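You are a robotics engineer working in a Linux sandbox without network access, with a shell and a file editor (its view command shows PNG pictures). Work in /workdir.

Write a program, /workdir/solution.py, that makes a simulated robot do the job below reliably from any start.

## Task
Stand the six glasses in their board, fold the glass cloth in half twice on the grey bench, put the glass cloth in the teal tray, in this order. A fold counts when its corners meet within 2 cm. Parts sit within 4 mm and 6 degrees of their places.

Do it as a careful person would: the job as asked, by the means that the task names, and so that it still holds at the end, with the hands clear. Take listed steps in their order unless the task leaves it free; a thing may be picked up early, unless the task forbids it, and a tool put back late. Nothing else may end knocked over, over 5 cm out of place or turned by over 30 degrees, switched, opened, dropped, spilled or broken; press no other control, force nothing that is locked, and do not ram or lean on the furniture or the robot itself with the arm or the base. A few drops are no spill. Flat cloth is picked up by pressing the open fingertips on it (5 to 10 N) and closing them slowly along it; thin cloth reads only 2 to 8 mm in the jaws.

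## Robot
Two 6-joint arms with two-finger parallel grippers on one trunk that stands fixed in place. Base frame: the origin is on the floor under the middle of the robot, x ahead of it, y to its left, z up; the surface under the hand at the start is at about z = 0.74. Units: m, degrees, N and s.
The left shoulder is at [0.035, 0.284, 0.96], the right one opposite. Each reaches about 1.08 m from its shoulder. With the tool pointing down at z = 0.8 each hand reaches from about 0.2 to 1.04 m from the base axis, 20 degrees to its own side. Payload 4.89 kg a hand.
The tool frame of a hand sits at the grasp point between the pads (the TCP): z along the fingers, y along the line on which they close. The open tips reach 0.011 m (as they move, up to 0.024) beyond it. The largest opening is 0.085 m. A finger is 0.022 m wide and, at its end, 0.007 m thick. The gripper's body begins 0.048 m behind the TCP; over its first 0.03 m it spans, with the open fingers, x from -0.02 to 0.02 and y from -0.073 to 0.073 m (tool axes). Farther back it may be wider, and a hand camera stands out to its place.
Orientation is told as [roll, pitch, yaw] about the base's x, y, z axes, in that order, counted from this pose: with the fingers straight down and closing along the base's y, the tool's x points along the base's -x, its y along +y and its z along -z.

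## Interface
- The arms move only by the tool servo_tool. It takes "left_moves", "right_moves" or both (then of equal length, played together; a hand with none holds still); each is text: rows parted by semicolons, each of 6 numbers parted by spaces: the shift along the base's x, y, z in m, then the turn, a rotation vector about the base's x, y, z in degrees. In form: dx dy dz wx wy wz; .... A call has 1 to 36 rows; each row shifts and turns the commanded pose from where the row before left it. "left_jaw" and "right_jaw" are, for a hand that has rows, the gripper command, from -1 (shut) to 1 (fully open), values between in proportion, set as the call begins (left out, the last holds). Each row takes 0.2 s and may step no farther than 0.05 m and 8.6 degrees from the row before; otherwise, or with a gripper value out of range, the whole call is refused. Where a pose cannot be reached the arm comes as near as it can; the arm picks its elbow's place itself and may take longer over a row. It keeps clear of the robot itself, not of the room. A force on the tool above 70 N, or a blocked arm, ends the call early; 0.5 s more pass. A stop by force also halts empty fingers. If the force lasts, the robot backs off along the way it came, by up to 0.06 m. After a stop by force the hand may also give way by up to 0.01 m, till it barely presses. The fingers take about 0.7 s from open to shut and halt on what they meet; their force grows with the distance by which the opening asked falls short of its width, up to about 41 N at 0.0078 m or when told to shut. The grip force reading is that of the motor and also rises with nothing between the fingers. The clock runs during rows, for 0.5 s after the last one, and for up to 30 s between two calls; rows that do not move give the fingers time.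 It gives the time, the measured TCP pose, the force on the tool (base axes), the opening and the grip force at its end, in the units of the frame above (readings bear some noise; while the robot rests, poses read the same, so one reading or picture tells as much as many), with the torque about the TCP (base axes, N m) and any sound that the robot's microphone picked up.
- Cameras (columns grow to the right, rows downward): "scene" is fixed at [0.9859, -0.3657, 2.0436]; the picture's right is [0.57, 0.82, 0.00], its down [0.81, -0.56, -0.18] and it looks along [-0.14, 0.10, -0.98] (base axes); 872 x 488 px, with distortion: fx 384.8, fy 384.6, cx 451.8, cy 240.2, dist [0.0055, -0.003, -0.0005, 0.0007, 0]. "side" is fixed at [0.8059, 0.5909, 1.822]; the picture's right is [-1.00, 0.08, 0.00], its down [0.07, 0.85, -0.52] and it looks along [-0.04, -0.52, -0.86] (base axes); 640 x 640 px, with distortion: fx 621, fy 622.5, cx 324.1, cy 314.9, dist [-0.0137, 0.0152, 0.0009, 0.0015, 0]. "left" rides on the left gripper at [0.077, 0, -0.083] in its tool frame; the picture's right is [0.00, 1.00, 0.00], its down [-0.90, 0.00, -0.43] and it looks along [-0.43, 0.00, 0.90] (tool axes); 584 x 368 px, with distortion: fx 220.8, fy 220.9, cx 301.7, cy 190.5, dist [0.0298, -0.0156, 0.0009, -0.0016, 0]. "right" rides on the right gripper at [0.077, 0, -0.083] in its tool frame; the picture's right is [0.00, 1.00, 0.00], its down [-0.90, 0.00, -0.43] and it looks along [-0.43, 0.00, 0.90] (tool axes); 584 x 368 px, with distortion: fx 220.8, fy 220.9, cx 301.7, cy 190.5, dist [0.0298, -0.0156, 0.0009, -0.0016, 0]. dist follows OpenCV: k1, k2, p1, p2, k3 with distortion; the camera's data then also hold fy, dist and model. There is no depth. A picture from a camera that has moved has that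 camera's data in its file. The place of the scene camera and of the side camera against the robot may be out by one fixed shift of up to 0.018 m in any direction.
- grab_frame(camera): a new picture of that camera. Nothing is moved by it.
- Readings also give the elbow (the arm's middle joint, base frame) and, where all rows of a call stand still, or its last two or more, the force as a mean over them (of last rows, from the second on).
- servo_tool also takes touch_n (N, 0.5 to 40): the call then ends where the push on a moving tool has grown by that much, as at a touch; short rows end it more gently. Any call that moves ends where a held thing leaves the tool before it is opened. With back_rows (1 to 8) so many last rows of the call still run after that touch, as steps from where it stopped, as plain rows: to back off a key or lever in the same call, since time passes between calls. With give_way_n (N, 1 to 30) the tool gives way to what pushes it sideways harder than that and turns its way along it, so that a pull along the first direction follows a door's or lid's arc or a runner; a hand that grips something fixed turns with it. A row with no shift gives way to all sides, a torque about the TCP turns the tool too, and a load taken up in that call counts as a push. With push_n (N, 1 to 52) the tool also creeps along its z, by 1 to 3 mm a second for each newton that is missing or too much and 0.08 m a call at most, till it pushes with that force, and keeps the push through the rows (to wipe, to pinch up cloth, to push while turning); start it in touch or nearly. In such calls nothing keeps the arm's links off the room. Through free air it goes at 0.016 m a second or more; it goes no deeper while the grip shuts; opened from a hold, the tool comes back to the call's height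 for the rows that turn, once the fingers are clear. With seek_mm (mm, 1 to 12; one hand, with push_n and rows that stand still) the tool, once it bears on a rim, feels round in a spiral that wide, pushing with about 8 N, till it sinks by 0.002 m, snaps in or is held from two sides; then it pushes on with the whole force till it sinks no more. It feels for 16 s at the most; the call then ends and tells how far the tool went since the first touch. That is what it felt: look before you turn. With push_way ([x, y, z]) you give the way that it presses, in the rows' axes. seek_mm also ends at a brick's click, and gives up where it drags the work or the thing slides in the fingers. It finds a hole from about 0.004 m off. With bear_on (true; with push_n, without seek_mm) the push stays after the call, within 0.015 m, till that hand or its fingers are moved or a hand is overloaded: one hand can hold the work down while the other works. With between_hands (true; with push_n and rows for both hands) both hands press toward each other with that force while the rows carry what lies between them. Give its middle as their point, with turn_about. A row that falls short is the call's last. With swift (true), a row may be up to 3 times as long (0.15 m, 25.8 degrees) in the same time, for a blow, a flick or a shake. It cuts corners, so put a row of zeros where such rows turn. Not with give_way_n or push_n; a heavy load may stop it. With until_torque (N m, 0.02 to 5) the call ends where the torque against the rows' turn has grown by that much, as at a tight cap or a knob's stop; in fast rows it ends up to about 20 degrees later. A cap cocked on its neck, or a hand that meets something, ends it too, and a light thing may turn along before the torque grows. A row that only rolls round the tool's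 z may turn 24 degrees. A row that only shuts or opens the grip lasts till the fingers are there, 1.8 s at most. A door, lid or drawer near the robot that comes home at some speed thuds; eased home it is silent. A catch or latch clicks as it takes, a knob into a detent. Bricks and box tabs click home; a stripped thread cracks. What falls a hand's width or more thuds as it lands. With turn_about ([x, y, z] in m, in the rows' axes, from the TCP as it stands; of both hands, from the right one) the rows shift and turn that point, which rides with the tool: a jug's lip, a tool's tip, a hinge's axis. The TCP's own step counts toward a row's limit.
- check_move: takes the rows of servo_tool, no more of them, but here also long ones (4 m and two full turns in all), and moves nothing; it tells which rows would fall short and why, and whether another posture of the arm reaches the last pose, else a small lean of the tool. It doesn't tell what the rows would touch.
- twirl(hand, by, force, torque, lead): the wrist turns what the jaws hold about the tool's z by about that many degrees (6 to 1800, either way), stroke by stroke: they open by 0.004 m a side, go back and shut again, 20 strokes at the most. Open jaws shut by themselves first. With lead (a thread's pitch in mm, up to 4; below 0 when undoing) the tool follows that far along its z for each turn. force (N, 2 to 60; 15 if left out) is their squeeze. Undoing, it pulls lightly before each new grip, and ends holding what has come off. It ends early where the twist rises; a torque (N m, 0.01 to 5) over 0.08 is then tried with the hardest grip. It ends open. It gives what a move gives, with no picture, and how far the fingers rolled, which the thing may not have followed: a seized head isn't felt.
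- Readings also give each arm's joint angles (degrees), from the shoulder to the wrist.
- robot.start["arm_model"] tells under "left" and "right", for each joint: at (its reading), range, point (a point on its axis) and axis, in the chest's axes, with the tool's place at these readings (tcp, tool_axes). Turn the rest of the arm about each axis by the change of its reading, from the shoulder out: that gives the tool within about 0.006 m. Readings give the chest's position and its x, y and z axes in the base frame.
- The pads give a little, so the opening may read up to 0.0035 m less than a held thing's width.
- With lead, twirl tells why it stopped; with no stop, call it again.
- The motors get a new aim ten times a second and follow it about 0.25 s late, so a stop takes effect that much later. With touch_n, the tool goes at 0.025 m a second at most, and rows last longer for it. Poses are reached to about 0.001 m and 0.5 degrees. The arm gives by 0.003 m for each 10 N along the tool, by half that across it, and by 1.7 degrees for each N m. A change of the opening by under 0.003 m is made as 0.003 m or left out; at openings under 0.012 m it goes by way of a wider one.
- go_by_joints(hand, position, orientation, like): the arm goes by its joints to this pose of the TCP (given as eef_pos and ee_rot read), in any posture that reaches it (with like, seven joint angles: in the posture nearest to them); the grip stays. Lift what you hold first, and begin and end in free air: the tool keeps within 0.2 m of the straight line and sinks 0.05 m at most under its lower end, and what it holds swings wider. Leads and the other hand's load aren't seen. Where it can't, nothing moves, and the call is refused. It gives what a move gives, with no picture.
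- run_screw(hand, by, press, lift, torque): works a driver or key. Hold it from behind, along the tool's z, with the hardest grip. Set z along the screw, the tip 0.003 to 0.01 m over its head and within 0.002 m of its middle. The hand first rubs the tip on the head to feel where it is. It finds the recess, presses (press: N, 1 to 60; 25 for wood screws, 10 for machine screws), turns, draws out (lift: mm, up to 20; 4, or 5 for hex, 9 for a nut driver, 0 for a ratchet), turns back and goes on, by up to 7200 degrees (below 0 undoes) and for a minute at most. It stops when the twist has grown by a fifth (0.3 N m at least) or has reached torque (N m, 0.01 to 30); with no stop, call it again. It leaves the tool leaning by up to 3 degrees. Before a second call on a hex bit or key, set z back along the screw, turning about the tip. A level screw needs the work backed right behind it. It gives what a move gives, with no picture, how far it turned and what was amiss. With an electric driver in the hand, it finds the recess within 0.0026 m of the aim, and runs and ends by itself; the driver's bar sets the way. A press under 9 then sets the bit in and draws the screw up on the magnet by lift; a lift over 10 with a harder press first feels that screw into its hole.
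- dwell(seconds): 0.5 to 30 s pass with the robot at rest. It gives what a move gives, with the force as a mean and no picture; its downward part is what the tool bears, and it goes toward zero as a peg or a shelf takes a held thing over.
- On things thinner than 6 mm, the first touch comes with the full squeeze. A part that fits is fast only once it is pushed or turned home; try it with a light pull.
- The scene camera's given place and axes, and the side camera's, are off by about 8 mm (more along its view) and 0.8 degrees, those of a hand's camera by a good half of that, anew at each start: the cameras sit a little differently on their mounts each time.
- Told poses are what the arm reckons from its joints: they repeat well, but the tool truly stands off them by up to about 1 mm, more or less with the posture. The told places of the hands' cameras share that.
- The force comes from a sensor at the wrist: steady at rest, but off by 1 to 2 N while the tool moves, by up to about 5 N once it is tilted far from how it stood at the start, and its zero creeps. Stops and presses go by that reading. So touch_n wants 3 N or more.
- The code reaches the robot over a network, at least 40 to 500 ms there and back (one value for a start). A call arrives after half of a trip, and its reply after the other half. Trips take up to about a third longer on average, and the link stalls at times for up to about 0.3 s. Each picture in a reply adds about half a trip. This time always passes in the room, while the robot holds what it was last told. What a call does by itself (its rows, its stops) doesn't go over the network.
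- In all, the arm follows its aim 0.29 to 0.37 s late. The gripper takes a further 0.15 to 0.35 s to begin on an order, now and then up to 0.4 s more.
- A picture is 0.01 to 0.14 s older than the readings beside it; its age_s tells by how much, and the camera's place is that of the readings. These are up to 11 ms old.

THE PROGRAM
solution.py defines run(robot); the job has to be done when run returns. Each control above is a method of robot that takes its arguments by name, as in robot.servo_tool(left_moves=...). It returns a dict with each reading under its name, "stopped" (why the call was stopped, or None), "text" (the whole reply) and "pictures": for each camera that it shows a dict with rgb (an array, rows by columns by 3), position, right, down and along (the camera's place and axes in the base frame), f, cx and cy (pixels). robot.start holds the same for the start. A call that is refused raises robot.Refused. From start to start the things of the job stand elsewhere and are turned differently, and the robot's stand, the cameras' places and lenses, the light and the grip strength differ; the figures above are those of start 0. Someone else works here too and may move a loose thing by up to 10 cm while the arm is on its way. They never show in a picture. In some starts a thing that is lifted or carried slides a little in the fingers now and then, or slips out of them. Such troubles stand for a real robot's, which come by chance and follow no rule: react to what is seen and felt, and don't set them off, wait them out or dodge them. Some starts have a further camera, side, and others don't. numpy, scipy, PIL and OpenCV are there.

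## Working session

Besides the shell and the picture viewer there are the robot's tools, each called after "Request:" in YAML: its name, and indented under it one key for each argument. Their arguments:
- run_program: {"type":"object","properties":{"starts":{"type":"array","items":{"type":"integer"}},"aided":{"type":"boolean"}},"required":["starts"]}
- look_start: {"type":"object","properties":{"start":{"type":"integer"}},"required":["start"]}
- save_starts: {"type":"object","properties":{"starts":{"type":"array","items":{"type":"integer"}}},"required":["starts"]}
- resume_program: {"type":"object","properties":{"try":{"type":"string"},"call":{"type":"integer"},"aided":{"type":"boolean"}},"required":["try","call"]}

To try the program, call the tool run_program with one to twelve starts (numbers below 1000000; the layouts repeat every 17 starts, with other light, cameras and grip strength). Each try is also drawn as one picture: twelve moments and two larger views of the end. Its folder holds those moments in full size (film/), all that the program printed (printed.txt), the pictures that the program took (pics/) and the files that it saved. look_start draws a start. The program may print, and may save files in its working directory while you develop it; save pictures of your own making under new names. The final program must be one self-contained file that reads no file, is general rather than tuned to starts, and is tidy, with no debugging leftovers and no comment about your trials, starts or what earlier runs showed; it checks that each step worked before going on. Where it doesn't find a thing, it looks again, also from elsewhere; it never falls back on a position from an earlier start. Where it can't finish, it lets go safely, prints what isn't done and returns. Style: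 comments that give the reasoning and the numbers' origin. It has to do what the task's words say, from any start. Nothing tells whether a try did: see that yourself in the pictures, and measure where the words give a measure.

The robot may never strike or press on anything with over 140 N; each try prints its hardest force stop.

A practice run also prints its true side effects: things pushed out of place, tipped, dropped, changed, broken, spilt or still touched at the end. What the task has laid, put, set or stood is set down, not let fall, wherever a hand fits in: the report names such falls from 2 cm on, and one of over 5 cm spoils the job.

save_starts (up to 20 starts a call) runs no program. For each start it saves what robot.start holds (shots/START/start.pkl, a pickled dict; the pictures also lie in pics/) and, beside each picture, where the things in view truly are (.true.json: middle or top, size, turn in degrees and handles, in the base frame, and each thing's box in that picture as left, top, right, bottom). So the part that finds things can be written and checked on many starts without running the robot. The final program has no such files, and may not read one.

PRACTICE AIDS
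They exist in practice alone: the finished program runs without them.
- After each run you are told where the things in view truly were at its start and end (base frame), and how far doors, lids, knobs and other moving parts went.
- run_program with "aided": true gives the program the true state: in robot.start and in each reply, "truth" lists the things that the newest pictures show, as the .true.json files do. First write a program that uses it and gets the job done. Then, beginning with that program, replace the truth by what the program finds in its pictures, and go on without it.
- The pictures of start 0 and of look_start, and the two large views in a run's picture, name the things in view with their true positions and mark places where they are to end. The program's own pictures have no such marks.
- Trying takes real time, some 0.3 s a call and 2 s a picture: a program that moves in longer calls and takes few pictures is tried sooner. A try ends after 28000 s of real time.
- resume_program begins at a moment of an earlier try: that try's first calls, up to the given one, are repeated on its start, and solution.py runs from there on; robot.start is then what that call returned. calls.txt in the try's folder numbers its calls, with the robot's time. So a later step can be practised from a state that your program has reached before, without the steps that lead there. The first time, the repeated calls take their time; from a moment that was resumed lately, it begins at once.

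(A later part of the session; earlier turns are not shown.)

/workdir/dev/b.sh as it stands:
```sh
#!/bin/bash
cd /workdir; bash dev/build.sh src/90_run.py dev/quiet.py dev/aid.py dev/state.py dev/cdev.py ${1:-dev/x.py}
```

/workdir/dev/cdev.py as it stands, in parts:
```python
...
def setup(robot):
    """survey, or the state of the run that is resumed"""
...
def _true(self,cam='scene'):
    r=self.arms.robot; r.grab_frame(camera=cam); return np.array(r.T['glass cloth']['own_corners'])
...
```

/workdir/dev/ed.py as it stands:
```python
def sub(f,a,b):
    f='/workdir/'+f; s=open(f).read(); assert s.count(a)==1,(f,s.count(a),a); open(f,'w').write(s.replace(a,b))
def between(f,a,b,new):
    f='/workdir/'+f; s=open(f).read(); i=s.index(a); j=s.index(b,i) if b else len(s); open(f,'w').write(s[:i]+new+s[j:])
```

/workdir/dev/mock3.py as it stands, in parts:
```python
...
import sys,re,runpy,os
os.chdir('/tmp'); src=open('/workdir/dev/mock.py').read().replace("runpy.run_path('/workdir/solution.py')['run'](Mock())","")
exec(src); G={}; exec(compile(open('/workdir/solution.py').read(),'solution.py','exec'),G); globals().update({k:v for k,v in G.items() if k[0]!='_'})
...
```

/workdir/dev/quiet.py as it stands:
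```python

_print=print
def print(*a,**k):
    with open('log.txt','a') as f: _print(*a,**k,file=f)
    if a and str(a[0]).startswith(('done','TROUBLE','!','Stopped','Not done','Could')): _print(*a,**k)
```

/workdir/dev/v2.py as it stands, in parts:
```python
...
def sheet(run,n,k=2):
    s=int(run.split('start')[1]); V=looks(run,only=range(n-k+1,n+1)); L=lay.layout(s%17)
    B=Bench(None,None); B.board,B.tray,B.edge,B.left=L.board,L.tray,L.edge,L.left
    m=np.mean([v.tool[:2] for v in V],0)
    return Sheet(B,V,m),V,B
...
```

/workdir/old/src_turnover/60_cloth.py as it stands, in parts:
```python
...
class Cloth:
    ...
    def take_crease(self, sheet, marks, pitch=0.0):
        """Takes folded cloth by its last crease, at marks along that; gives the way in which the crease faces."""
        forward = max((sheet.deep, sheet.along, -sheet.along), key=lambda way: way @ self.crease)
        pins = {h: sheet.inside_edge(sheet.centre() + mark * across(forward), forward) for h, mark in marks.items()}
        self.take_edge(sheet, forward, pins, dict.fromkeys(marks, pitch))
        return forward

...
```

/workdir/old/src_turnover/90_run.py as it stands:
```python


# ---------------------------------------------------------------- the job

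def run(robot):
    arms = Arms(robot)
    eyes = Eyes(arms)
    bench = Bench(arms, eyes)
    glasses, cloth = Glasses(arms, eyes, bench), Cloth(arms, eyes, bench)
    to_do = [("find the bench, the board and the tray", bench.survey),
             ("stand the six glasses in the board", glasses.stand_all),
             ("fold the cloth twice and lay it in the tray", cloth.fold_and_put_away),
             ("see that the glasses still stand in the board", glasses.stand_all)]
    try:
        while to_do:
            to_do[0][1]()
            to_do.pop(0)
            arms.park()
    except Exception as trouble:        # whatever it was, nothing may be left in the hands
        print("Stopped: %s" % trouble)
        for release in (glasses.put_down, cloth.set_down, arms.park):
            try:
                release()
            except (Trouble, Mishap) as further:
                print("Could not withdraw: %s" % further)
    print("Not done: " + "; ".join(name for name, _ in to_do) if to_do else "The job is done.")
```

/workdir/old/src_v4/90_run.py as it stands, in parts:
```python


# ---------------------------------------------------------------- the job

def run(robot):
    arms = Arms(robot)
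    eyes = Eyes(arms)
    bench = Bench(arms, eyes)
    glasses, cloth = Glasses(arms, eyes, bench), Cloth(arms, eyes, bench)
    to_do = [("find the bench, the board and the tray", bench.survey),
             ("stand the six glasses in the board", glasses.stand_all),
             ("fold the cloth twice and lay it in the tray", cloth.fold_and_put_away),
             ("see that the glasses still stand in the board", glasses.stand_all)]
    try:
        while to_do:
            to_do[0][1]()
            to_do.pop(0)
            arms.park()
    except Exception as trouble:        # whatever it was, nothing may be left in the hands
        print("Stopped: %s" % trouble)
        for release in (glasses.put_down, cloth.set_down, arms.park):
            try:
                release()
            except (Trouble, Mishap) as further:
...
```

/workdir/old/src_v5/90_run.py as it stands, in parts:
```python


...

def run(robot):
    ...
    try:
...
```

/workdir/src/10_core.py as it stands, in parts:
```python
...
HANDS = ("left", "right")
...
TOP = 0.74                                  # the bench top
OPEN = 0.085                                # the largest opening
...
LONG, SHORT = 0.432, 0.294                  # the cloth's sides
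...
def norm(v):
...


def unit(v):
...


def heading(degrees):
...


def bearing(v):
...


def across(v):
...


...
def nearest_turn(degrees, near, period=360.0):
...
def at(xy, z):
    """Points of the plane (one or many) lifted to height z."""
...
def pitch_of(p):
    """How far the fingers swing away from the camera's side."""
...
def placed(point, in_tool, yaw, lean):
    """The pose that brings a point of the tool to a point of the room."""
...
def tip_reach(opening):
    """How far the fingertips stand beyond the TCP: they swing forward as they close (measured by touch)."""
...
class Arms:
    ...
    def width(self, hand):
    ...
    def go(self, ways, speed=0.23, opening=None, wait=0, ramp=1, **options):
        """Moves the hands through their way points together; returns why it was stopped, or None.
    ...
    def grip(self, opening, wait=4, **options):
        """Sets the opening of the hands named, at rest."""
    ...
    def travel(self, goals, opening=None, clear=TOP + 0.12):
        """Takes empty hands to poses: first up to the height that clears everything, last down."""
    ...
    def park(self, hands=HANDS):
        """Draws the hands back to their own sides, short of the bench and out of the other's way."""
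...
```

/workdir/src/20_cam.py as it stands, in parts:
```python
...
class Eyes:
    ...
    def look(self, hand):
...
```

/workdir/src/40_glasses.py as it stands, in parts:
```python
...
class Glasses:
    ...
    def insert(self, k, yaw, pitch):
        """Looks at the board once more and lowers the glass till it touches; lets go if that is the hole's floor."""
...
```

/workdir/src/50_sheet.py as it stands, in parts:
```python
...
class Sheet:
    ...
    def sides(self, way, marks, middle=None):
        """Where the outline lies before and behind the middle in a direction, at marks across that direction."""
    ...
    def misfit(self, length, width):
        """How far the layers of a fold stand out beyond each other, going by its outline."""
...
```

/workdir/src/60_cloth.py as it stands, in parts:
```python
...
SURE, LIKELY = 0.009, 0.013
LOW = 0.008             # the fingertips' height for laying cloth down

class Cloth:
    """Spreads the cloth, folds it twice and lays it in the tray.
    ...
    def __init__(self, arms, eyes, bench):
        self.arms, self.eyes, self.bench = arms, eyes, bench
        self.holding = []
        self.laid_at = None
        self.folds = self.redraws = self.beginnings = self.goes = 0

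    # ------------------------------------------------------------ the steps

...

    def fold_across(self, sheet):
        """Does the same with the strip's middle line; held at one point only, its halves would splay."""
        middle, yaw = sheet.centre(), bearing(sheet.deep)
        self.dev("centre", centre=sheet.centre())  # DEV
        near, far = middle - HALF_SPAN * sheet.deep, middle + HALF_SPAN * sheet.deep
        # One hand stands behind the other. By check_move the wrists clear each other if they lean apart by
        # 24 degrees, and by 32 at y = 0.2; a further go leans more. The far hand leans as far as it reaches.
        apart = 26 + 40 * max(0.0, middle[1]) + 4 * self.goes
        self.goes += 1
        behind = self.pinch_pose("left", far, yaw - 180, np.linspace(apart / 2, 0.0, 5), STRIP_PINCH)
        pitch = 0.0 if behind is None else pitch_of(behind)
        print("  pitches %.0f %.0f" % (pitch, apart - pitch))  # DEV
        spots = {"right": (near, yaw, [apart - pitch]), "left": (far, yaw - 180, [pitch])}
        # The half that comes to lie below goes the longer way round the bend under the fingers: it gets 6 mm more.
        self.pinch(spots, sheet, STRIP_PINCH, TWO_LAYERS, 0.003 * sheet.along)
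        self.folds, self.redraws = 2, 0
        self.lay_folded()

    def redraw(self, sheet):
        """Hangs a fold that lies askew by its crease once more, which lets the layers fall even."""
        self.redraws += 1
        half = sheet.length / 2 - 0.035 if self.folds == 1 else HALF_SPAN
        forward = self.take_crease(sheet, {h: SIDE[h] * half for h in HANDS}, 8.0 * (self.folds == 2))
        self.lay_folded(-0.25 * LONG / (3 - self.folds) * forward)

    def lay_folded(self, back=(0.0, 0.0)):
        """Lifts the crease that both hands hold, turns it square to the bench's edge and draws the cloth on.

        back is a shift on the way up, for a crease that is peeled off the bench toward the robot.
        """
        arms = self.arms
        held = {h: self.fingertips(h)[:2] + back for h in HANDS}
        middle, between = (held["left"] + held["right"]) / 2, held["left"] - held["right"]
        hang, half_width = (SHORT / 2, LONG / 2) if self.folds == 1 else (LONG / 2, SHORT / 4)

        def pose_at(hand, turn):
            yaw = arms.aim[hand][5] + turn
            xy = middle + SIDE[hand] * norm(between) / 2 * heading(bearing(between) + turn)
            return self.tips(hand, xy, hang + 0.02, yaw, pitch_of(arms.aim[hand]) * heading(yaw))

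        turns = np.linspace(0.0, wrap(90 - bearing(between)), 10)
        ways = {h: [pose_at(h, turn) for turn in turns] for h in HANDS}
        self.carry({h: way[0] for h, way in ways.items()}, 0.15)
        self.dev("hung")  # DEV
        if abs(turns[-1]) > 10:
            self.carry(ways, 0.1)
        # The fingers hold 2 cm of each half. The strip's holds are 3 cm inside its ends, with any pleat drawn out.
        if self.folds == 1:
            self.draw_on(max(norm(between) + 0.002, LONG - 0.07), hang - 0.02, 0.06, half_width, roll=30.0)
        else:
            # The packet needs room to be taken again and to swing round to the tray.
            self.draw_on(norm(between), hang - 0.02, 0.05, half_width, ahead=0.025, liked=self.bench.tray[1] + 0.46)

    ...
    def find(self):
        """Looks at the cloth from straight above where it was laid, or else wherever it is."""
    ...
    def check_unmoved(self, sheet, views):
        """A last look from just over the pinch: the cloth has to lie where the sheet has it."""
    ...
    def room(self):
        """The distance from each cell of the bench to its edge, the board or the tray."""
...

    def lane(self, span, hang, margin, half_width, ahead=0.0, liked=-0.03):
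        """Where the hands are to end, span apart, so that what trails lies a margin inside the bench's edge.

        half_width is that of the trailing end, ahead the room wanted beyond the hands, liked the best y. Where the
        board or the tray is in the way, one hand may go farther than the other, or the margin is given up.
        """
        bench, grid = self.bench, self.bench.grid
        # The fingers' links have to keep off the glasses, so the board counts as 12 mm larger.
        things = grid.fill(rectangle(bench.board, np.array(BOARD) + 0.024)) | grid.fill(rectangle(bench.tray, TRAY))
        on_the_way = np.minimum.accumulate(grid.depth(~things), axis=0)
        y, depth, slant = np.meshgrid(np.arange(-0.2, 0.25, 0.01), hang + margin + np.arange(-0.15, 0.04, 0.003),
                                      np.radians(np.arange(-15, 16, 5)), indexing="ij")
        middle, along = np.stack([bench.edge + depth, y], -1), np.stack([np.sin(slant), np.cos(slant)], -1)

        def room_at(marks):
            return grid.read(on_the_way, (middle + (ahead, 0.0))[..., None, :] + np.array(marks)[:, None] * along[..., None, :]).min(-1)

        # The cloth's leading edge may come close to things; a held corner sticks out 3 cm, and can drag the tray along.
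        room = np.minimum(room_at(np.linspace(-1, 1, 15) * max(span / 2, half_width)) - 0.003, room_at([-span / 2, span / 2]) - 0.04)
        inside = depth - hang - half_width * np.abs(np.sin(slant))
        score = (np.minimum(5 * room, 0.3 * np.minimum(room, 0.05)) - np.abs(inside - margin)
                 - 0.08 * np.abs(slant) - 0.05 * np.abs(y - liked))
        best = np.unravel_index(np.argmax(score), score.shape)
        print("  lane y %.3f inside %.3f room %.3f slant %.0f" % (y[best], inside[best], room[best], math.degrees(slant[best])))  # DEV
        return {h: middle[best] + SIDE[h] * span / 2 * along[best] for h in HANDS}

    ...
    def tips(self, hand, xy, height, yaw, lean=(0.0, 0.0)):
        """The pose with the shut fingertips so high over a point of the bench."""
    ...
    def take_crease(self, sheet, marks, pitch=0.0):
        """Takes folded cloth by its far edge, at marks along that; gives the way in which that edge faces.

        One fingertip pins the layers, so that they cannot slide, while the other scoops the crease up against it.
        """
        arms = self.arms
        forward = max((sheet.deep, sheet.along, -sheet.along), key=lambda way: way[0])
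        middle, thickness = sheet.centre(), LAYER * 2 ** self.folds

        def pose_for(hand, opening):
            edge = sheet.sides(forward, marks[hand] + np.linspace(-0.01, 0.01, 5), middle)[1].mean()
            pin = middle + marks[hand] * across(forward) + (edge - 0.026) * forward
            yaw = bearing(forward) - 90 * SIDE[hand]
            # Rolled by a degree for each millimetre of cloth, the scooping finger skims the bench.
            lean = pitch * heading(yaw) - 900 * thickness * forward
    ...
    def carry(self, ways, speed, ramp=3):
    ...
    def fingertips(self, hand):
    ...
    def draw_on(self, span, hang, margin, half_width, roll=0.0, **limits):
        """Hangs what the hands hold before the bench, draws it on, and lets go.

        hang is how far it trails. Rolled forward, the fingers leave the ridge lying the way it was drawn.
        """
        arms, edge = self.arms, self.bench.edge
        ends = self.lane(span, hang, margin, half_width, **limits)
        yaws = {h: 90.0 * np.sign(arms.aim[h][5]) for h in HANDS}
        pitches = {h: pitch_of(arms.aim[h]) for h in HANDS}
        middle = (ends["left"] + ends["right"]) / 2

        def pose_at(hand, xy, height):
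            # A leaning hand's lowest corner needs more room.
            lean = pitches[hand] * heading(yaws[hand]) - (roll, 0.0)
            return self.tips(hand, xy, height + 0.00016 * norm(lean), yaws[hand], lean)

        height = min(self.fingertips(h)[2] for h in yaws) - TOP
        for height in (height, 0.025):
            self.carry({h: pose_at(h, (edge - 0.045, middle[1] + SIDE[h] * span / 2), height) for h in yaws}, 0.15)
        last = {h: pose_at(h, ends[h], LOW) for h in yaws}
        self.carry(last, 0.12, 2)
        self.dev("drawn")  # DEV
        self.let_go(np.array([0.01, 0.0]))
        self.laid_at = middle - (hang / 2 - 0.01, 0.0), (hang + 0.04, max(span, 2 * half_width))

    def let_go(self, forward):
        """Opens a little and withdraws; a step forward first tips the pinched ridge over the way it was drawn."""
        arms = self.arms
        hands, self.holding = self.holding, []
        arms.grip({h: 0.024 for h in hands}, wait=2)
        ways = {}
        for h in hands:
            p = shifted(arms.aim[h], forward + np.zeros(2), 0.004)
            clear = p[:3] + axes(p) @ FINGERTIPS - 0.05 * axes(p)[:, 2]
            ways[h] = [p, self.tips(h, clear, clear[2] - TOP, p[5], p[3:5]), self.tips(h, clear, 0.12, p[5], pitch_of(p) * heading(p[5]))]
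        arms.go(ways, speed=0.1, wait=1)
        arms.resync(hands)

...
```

```bash
cd /workdir; sed -n 1,248p src/20_cam.py
```

```text
# ---------------------------------------------------------------- the cameras

class View:
    """One picture of a hand's camera, with the camera's place and the picture's colours.

    Colours are told as tints, logarithms of ratios of the channels against those of the bench's grey.
    Shade does not change them: wood reads yellow above 0.6, the cloth about 0.12, a glass about -0.15,
    and the tray reads red far below 0.
    """

    def __init__(self, hand, picture, tool, opening):
        self.hand, self.tool, self.opening = hand, tool, opening
        self.rgb = cv2.GaussianBlur(np.asarray(picture["rgb"])[..., :3].astype(np.float32), (0, 0), 0.6)
        self.focal = np.array([picture["f"], picture.get("fy", picture["f"])], float)
        self.centre = np.array([picture["cx"], picture["cy"]], float)
        self.dist = np.array(picture.get("dist", np.zeros(5)), float)
        self.told_place = np.array(picture["position"], float)
        told = np.stack([picture["right"], picture["down"], picture["along"]], 1)
        self.told_axes = Rotation.from_matrix(told).as_matrix()
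        self.set_mount(np.zeros(6))

    def set_mount(self, mount):
        """Corrects the told place by a shift (m) and a turn (radians) in the camera's axes."""
        self.place = self.told_place + self.told_axes @ mount[:3]
        self.axes = self.told_axes @ Rotation.from_rotvec(mount[3:]).as_matrix()

    def develop(self, grey):
        """Works out the tints, and the pixels that tell something: not black, not the hand's own fingers."""
        balanced = self.rgb / grey
        log = np.log(balanced + 4.0)
        self.yellow = (log[..., 0] + log[..., 1]) / 2 - log[..., 2]
        self.red = log[..., 0] - log[..., 1]
        self.light = balanced.mean(2) / np.percentile(balanced.mean(2), 75)
        self.unhidden = np.ones(self.light.shape, bool)
        self.unhidden[int(0.89 * len(self.light)):] = False         # the palm fills the lowest tenth
        self.clear = self.unhidden & (cv2.GaussianBlur(self.light, (0, 0), 1.0) > 0.2)
        for box in finger_boxes(self.opening):
            self.hide(self.tool[:3] + np.array(list(itertools.product(*box))) @ axes(self.tool).T)

    def hide(self, vertices, margin=4):
        """Takes the pixels of a convex body, and a margin round it, out of those that count."""
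        body = np.zeros(self.light.shape, np.uint8)
        cv2.fillConvexPoly(body, cv2.convexHull(self.project(vertices).astype(np.int32)), 1)
        self.unhidden &= cv2.dilate(body, np.ones((2 * margin + 1,) * 2, np.uint8)) == 0
        self.clear &= self.unhidden

    def project(self, points):
        """Pixels of points; those behind the camera or far outside its field go off the picture."""
        q = (np.asarray(points, float) - self.place) @ self.axes
        depth = np.maximum(q[..., 2], 1e-6)
        x, y = np.clip(q[..., 0] / depth, -9, 9), np.clip(q[..., 1] / depth, -9, 9)
        r2 = np.minimum(x * x + y * y, 3.0)             # the lens model holds to the picture's corners
        k1, k2, p1, p2, k3 = self.dist
        radial = 1 + r2 * (k1 + r2 * (k2 + r2 * k3))
        pixel = np.stack([x * radial + 2 * p1 * x * y + p2 * (r2 + 2 * x * x),
                          y * radial + p1 * (r2 + 2 * y * y) + 2 * p2 * x * y], -1) * self.focal + self.centre
        return np.where(q[..., 2:] > 1e-3, pixel, -1000.0)

    def shadow(self, points, z=TOP):
        """Where the lines of sight through points meet the level plane at height z."""
        ray = np.asarray(points, float) - self.place
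        return self.place[:2] + ray[..., :2] * (z - self.place[2]) / np.minimum(ray[..., 2:], -1e-3)

    @staticmethod
    def sample(image, pixels):
        """Values of an image at pixels; zero off the picture."""
        pixels = np.asarray(pixels, np.float32)
        flat = pixels.reshape(-1, 2)
        count = len(flat)
        flat = np.vstack([flat, np.zeros((1024 - count % 1024, 2), np.float32)]).reshape(-1, 1024, 2)
        got = cv2.remap(np.asarray(image, np.float32), flat, None, cv2.INTER_LINEAR)
        return got.reshape((-1,) + image.shape[2:])[:count].reshape(pixels.shape[:-1] + image.shape[2:])


class Grid:
    """Square cells on a level plane; a map on it has x down its rows and y along its columns."""

    def __init__(self, low, high, cell):
        self.low, self.cell = np.array(low, float), cell
        self.shape = tuple(np.ceil((np.array(high) - self.low) / cell).astype(int))
        self.xy = np.moveaxis(np.indices(self.shape), 0, -1) * cell + self.low

    def index(self, xy):
        return (np.asarray(xy)[..., :2] - self.low) / self.cell

    def read(self, image, xy, outside=0.0):
        where = np.moveaxis(self.index(xy), -1, 0)
        got = ndimage.map_coordinates(np.asarray(image, np.float32), where.reshape(2, -1), order=1, cval=outside)
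        return got.reshape(where.shape[1:])

    def peak(self, image):
        return self.xy[np.unravel_index(np.argmax(image), self.shape)]

    def fill(self, polygon):
        mask = np.zeros(self.shape, np.uint8)
        cv2.fillPoly(mask, [np.round(self.index(polygon)[:, ::-1] * 16).astype(np.int32)], 1, shift=4)
        return mask.astype(bool)

    def depth(self, mask):
        """The distance to a mask's border: above zero inside it, below zero outside."""
        if mask.all() or not mask.any():
            return np.where(mask, 1.0, -1.0)
        return (ndimage.distance_transform_edt(mask) - ndimage.distance_transform_edt(~mask)) * self.cell

    def mosaic(self, views, image_of, z, valid_of=lambda view: view.clear):
        """The mean of the views' images on the plane at height z, and the cells that any of them saw."""
        total, weight = np.zeros(self.shape), np.zeros(self.shape)
        points = at(self.xy, z)
        for view in views:
            pixels = view.project(points)
            # A view counts by the pixels that it spends on a cell.
            share = (view.sample(valid_of(view), pixels) > 0.99) / np.linalg.norm(points - view.place, axis=2) ** 3
            total += share * view.sample(image_of(view), pixels)
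            weight += share
        return total / np.maximum(weight, 1e-9), weight > 0


class Eyes:
    """Takes the pictures, and keeps each camera's mount and the colour that it gives the bench."""

    # The middle of what the fingers leave free lies 10 degrees from the tool's axis.
    SIGHT = np.array([-math.sin(math.radians(10)), 0.0, math.cos(math.radians(10))])

    def __init__(self, arms):
        self.arms = arms
        self.mount = {h: np.zeros(6) for h in HANDS}
        self.grey = {}

    def look(self, hand):
        picture = self.arms.robot.grab_frame(camera=hand)["pictures"][hand]
        view = View(hand, picture, self.arms.measured(hand), self.arms.width(hand))
        view.set_mount(self.mount[hand])
        if hand not in self.grey:
            # The bench fills most of what lies before the robot, so the median is its colour.
            pixels = view.project(at(Grid((0.6, -0.4), (1.05, 0.4), 0.005).xy, TOP))
            rgb = view.sample(view.rgb, pixels).reshape(-1, 3)
            rgb = rgb[rgb.mean(1) > 0.5 * np.percentile(rgb.mean(1), 90)]
            self.grey[hand] = np.median(rgb / rgb.mean(1, keepdims=True), axis=0).astype(np.float32)
        view.develop(self.grey[hand])
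        return view

    def viewpoint(self, hand, target, distance, yaw, slant=(0.0, 0.0)):
        """A pose that shows a point: from straight above, or aslant and from farther where the reach asks it."""
        for farther in np.arange(0.0, 0.5, 0.05):
            p = self.arms.linkage[hand].eased(target, CAMERA + (distance + farther) * self.SIGHT, yaw,
                                              np.asarray(slant) - 10 * heading(yaw), 36)
            if p is not None:
                return p
        return None

    def look_at(self, hand, target, distance, yaw=None, slant=(0.0, 0.0)):
        """Takes a camera over a point and looks; it keeps to the yaw, or its own, unless another shows it better."""
        wanted = self.arms.aim[hand][5] if yaw is None else yaw
        ideal = np.asarray(target) - distance * swing(slant).apply([0.0, 0.0, -1.0])
        poses = [self.viewpoint(hand, target, distance, wanted + turn, slant) for turn in range(-180, 181, 30)]
        poses = [p for p in poses if p is not None]
        if not poses:
            raise Mishap("the %s camera cannot be brought to look at %s" % (hand, np.round(target, 2)))
        per_degree = 0.0002 if yaw is None else 0.002
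        best = min(poses, key=lambda p: norm(p[:3] + axes(p) @ CAMERA - ideal) + per_degree * abs(p[5] - wanted))
        self.arms.travel({hand: best}, {hand: OPEN})
        return self.look(hand)


# ---------------------------------------------------------------- fitting a body's outline to pictures

def outline_of(view, vertices):
    """Points on the outline of a convex body in a view: each as a mix of the vertices, its pixel and its normal."""
    flat = view.shadow(vertices)
    hull = cv2.convexHull(flat.astype(np.float32), returnPoints=False)[:, 0]
    hull = np.append(hull, hull[0])
    lengths = np.concatenate([[0.0], np.cumsum(np.linalg.norm(np.diff(flat[hull], axis=0), axis=1))])
    every = 3.0 * norm(at(flat.mean(0), TOP) - view.place) / view.focal[0]      # about three pixels
    marks = np.interp(np.arange(every / 2, lengths[-1], every), lengths, np.arange(len(hull)))
    side, part = marks.astype(int), (marks % 1)[:, None]
    first, second = np.eye(len(vertices))[hull[side]], np.eye(len(vertices))[hull[side + 1]]
    mix = first * (1 - part) + second * part
    pixels = view.project(mix @ vertices)
    along = view.project((mix + 0.01 * (second - first)) @ vertices) - pixels
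    along /= np.maximum(np.linalg.norm(along, axis=1, keepdims=True), 1e-9)
    return mix, pixels, np.stack([-along[:, 1], along[:, 0]], 1)


def best_shift(views, vertices, tint_of, span):
    """Tries a body all over a square of the plane; gives how well its outline fits at best, and the shift."""
    shifts = at(Grid((-span, -span), (span + 0.001, span + 0.001), 0.004).xy.reshape(-1, 2), 0.0)
    total, count = np.zeros(len(shifts)), 10.0
    for view in views:
        mix, _, normals = outline_of(view, vertices)
        pixels = view.project(mix @ vertices + shifts[:, None])
        probes = np.stack([pixels - 2.5 * normals, pixels + 2.5 * normals])
        inner, outer = view.sample(cv2.GaussianBlur(tint_of(view), (0, 0), 1.2), probes)
        valid = view.sample(view.clear, probes).min(0) > 0.99
        total += np.sum(valid * np.clip((inner - outer) / 0.07, -1.0, 1.0), axis=1)
        count += valid.sum(1)
    best = np.argmax(total / count)
    return (total / count)[best], shifts[best]


def outline_steps(view, vertices, tint_of, reach):
    """Looks for the step in tint across the outline of a convex body, up to reach pixels to either side.

    tint_of(view) is higher on the body than round it. It gives, for the points of the outline that the view
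    shows: their mix of the vertices, their outward normals, the pixels of the strongest step, and its height.
    """
    mix, pixels, normals = outline_of(view, vertices)
    along = normals[:, ::-1] * [1, -1]
    offsets = np.arange(-reach - 3, reach + 3.01, 0.5)
    probes = (pixels[:, None, None] + offsets[:, None, None] * normals[:, None, None]
              + np.array([-1.5, 0.0, 1.5])[:, None] * along[:, None, None])
    valid = view.sample(view.clear, probes).min(2) > 0.99
    # The slope of a smoothed profile, scaled so that a sharp step gives its height.
    steps = -2.5 * math.sqrt(2 * math.pi) * ndimage.gaussian_filter1d(
        view.sample(tint_of(view), probes).mean(2), 2.5, axis=1, order=1, mode="nearest")
    valid = ndimage.minimum_filter1d(valid, 11, axis=1)
    best = np.argmax(np.where(valid, steps, -1.0)[:, 6:-6], axis=1) + 6
    rows = np.arange(len(best))
    before, here, after = (steps[rows, best + k] for k in (-1, 0, 1))
    fine = np.clip((after - before) / np.maximum(2 * (2 * here - before - after), 1e-9), -1, 1)
    shown = valid[:, len(offsets) // 2] & (np.abs(normals).sum(1) > 0.5)
    found = pixels + (offsets[best] + 0.5 * fine)[:, None] * normals
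    return mix[shown], normals[shown], found[shown], here[shown]


def fit_outline(views, body, guess, spread, tint_of, least_step, reaches):
    """Moves the numbers of body(numbers) -> vertices till its outline lies on the steps in all views.

    spread is how far each number may well be off its guess. It gives the numbers and the share of the
    visible outline that lies on a step; that share is 0 if little of the outline is in view.
    """
    guess, spread = np.asarray(guess, float), np.asarray(spread, float)
    change = np.zeros(len(guess))
    for reach in reaches:
        found = [outline_steps(view, body(guess + change * spread), tint_of, reach) for view in views]
        strong = np.concatenate([steps for _, _, _, steps in found]) > least_step

        def misses(change):
            vertices = body(guess + change * spread)
            return np.concatenate([np.sum((view.project(mix @ vertices) - pixels) * normals, axis=1)
                                   for view, (mix, normals, pixels, _) in zip(views, found)])

        if strong.sum() < 8:
            return guess, 0.0
        change = least_squares(lambda c: np.r_[misses(c)[strong], 0.5 * c], change, loss="cauchy",
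                               f_scale=max(0.6, reach / 4)).x
    return guess + change * spread, float(np.mean(strong & (np.abs(misses(change)) < 1.5)))
```

```bash
cd /workdir; cat > /tmp/p.py <<'E'
import sys; sys.path.insert(0,'/workdir/dev')
from ed import *
f='src/60_cloth.py'
between(f,'    def fold_across(self, sheet):','    def redraw(self, sheet):','''    def fold_across(self, sheet):
        """Takes the strip's right end by its middle and turns it over onto the left end."""
        arms = self.arms
        along, yaw = sheet.along, bearing(sheet.deep)
        self.take_end(sheet)
        self.folds, self.redraws, self.crease = 2, 0, -along
        start, goal = self.fingertips("right"), at(sheet.end(along) - HELD * along, TOP + 0.018)
        way = []
        for part in np.linspace(0.0, 1.0, 21)[1:]:
            # Up and down at nearly 45 degrees the cloth hangs plumb: it neither pulls nor slides on itself.
            point = start + part * (goal - start) + (0.0, 0.0, min(0.15, 0.34 * part, 0.34 * (1 - part)))
            way.append(self.tips("right", point, point[2] - TOP, yaw, (45 - 75 * part) * along))
        self.carry({"right": way[:10]}, 0.12)  # DEV
        self.dev("apex", "right")  # DEV
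        way = way[10:]  # DEV
        self.carry({"right": way}, 0.12)
        self.dev("over", "right")  # DEV
        self.let_go(0.025 * along)
        self.laid_at = sheet.middle + LONG / 4 * along, (SHORT / 2, LONG / 2)

    def take_end(self, sheet):
        """Gets a finger under the corner that overhangs the bench, runs it along to the end's middle, and shuts.

        A pinch from above would often leave the lower layer behind.
        """
        arms = self.arms
        along, deep = sheet.along, sheet.deep
        middle = sheet.end(-along) + 0.022 * along
        corner = middle - (middle[0] - self.bench.edge + 0.019) / deep[0] * deep

        def lower_tip(xy, height):
            return placed(at(xy, TOP + height), (0.0, -0.02, tip_reach(0.04)), bearing(deep), 45 * along)

        arms.park(["left"])
        arms.travel({"right": lower_tip(corner - 0.02 * along, 0.04)}, {"right": OPEN})
        self.check_unmoved(sheet, [self.eyes.look("right")])
        arms.go({"right": [lower_tip(corner - 0.02 * along, -0.016), lower_tip(corner, -0.016)]}, speed=0.08, wait=1)
        self.dev("beside", "right")  # DEV
        arms.grip({"right": 0.04})
        self.dev("under", "right")  # DEV
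        arms.go({"right": lower_tip(corner, 0.009)}, speed=0.05, wait=1)
        self.dev("raised", "right")  # DEV
        arms.go({"right": lower_tip(middle, 0.009)}, speed=0.04, wait=1)
        self.dev("slid", "right")  # DEV
        arms.grip({"right": 0.0}, wait=6)
        print("  end %.1f mm" % (1000 * arms.width("right")))  # DEV
        self.dev("shut", "right")  # DEV
        self.holding = ["right"]

''')
sub(f,'''        self.folds = self.redraws = self.beginnings = self.goes = 0
''','''        self.folds = self.redraws = self.beginnings = self.goes = 0
        self.crease = heading(0.0)      # the way in which the last crease faces
''')
sub(f,'''        arms = self.arms
        held = {h: self.fingertips(h)[:2] + back''','''        arms = self.arms
        self.crease = heading(0.0)
        held = {h: self.fingertips(h)[:2] + back''')
sub(f,'''self.draw_on(max(norm(between) + 0.002, LONG - 0.07), hang - 0.02, 0.06, half_width, roll=30.0)''',
'''self.draw_on(max(norm(between) + 0.002, LONG - 0.07), hang - 0.02, -0.026, half_width, roll=30.0, slants=[10])''')
sub(f,'ahead=0.0, liked=-0.03):','ahead=0.0, liked=-0.03, slants=range(-15, 16, 5)):')
sub(f,'np.radians(np.arange(-15, 16, 5)), indexing','np.radians(slants), indexing')
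sub(f,'hang + margin + np.arange(-0.15, 0.04, 0.003)','hang + margin + np.arange(-0.15, 0.06, 0.002)')
sub(f,'forward = max((sheet.deep, sheet.along, -sheet.along), key=lambda way: way[0])','forward = max((sheet.deep, sheet.along, -sheet.along), key=lambda way: way @ self.crease)')
between(f,'        yaws = {h: 90.0 * np.sign(arms.aim[h][5]) for h in HANDS}\n        pitches','    def let_go(','''        forward = -across(unit(ends["left"] - ends["right"]))
        yaws = {h: 90.0 * np.sign(arms.aim[h][5]) + bearing(forward) for h in HANDS}
        pitches = {h: pitch_of(arms.aim[h]) for h in HANDS}

        def poses_at(short, height):
            # A leaning hand's lowest corner needs more room.
            leans = {h: pitches[h] * heading(yaws[h]) - roll * forward for h in HANDS}
            return {h: self.tips(h, ends[h] - short * forward, height + 0.00016 * norm(leans[h]), yaws[h], leans[h]) for h in HANDS}

        run_up = max(end[0] for end in ends.values()) - edge + 0.04
        for height in (min(self.fingertips(h)[2] for h in HANDS) - TOP, 0.025):
            self.carry(poses_at(run_up, height), 0.15)
        self.carry(poses_at(0.0, LOW), 0.12, 2)
        self.dev("drawn")  # DEV
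        self.let_go(0.01 * forward)
        self.laid_at = (ends["left"] + ends["right"]) / 2 - (hang / 2 - 0.01) * forward, (hang + 0.04, max(span, 2 * half_width))

''')
sub(f,'LOW = 0.008 ','HELD = 0.025            # how much of the strip\'s end is in the fingers\nLOW = 0.008 ')
open('/workdir/src/50_sheet.py','a').write('''
    def end(self, way):
        """The middle of a strip's end. The sides are taken where the strip lies wholly on the bench."""
        inner = self.middle + (LONG / 2 - 0.04) * way
        inner = inner + (self.sides(self.deep, np.linspace(-0.015, 0.015, 7), inner)[1].mean() - SHORT / 4 - 0.002) * self.deep
        return inner + (self.sides(way, np.linspace(-0.02, 0.02, 7), inner)[1].mean() - 0.004) * way
''')
E
python3 /tmp/p.py; cat > dev/x_f2.py <<'E'
def run(robot):
    robot,A,E,B,resumed=setup(robot)
    A.aim['left'][5]=nearest_turn(A.aim['left'][5],0); A.aim['right'][5]=nearest_turn(A.aim['right'][5],0)
    try:
        C=Cloth(A,E,B); C.folds=1; C.beginnings=1; c=_true(C); C.laid_at=(c[:,:2].mean(0)+(0.07,0),(0.17,0.43))
        if c[:,0].min()>B.edge: C.redraw(C.find()); print('STRIP',robot.n)
        sh=C.find(); sh.misfit(LONG,SHORT/2); print('ends',sh.end(-sh.along),sh.end(sh.along),bearing(sh.deep))
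        C.fold_across(sh); sh=C.find(); sh.misfit(LONG/2,SHORT/2); print('PACKET',robot.n)
    except (Trouble,Mishap) as e: print('TROUBLE',e)
    print('done',robot.n,robot.t)
E
bash dev/b.sh dev/x_f2.py; python3 dev/mock3.py 0 2>&1 | tail -20
```

```text
0 edge 0.49 [ 0.576 -0.021] 80 folded [ 0.  0. -0.] [  3.  -1. -10.] laid [ 0. -0. 85.]
1 edge 0.44 [ 0.526 -0.021] 80 folded [ 0. -0. -0.] [  0.  -0. -10.] laid [-0.  0. 90.]
MISHAP there is no room to pinch the cloth
3 edge 0.54 [ 0.626 -0.021] 80 folded [ 0.  0. -0.] [  7.  -1. -10.] laid [ -0.  -0. 107.]
4 edge 0.54 [ 0.626 -0.061] 80 folded [ 0.  0. -0.] [  4.  -1. -10.] laid [ -0.  -0. 104.]
5 edge 0.49 [ 0.576 -0.021] 80 folded [ 0.  0. -0.] [  3.  -1. -10.] laid [ 0. -0. 87.]
6 edge 0.44 [0.526 0.019] 80 folded [ 0.  0. -0.] [  3.  -0. -10.] laid [ 0.  0. 75.]
7 edge 0.44 [ 0.526 -0.021] 80 folded [ 0.  0. -0.] [  0.  -0. -10.] laid [-0.  0. 79.]
8 edge 0.59 [0.676 0.059] 80 folded [ 0.  0. -0.] [ 19.  -2. -10.] laid [-0. -0. 87.]
9 edge 0.49 [ 0.576 -0.021] 80 folded [ 0.  0. -0.] [  3.  -1. -10.] laid [  0.   0. 109.]
10 edge 0.44 [ 0.526 -0.021] 80 folded [ 0.  0. -0.] [  0.  -0. -10.] laid [ 0. -0. 95.]
11 edge 0.54 [0.626 0.029] 80 folded [ 0.  0. -0.] [ 11.  -2. -10.] laid [ 0.  0. 79.]
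12 edge 0.44 [ 0.526 -0.021] 80 folded [ 0.  0. -0.] [  0.  -0. -10.] laid [  0.  -0. 107.]
13 edge 0.44 [ 0.526 -0.031] 80 folded [ 0.  0. -0.] [  0.  -0. -10.] laid [ 0. -0. 78.]
14 edge 0.49 [ 0.576 -0.021] 80 folded [ 0.  0. -0.] [  3.  -1. -10.] laid [-0.  0. 86.]
15 edge 0.59 [0.676 0.149] 80 folded [-0.  0. -0.] [ 33.   7. -10.] laid [ 0.  0. 82.]
16 edge 0.54 [ 0.626 -0.021] 80 folded [ 0.  0. -0.] [  7.  -1. -10.] laid [-0. -0. 87.]
```

```bash
cd /workdir && ls && wc -l src/*.py && cat dev/x_f2.py && cat dev/b.sh
```

```text
__pycache__
dev
log.txt
looks.jsonl
old
pics
runs
shots
solution.py
src
start0
   286 src/10_core.py
   248 src/20_cam.py
   206 src/30_bench.py
   412 src/40_glasses.py
   156 src/50_sheet.py
   562 src/60_cloth.py
    26 src/90_run.py
  1896 total
def run(robot):
    robot,A,E,B,resumed=setup(robot)
    A.aim['left'][5]=nearest_turn(A.aim['left'][5],0); A.aim['right'][5]=nearest_turn(A.aim['right'][5],0)
    try:
        C=Cloth(A,E,B); C.folds=1; C.beginnings=1; c=_true(C); C.laid_at=(c[:,:2].mean(0)+(0.07,0),(0.17,0.43))
        if c[:,0].min()>B.edge: C.redraw(C.find()); print('STRIP',robot.n)
        sh=C.find(); sh.misfit(LONG,SHORT/2); print('ends',sh.end(-sh.along),sh.end(sh.along),bearing(sh.deep))
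        C.fold_across(sh); sh=C.find(); sh.misfit(LONG/2,SHORT/2); print('PACKET',robot.n)
    except (Trouble,Mishap) as e: print('TROUBLE',e)
    print('done',robot.n,robot.t)
#!/bin/bash
cd /workdir; bash dev/build.sh src/90_run.py dev/quiet.py dev/aid.py dev/state.py dev/cdev.py ${1:-dev/x.py}
```

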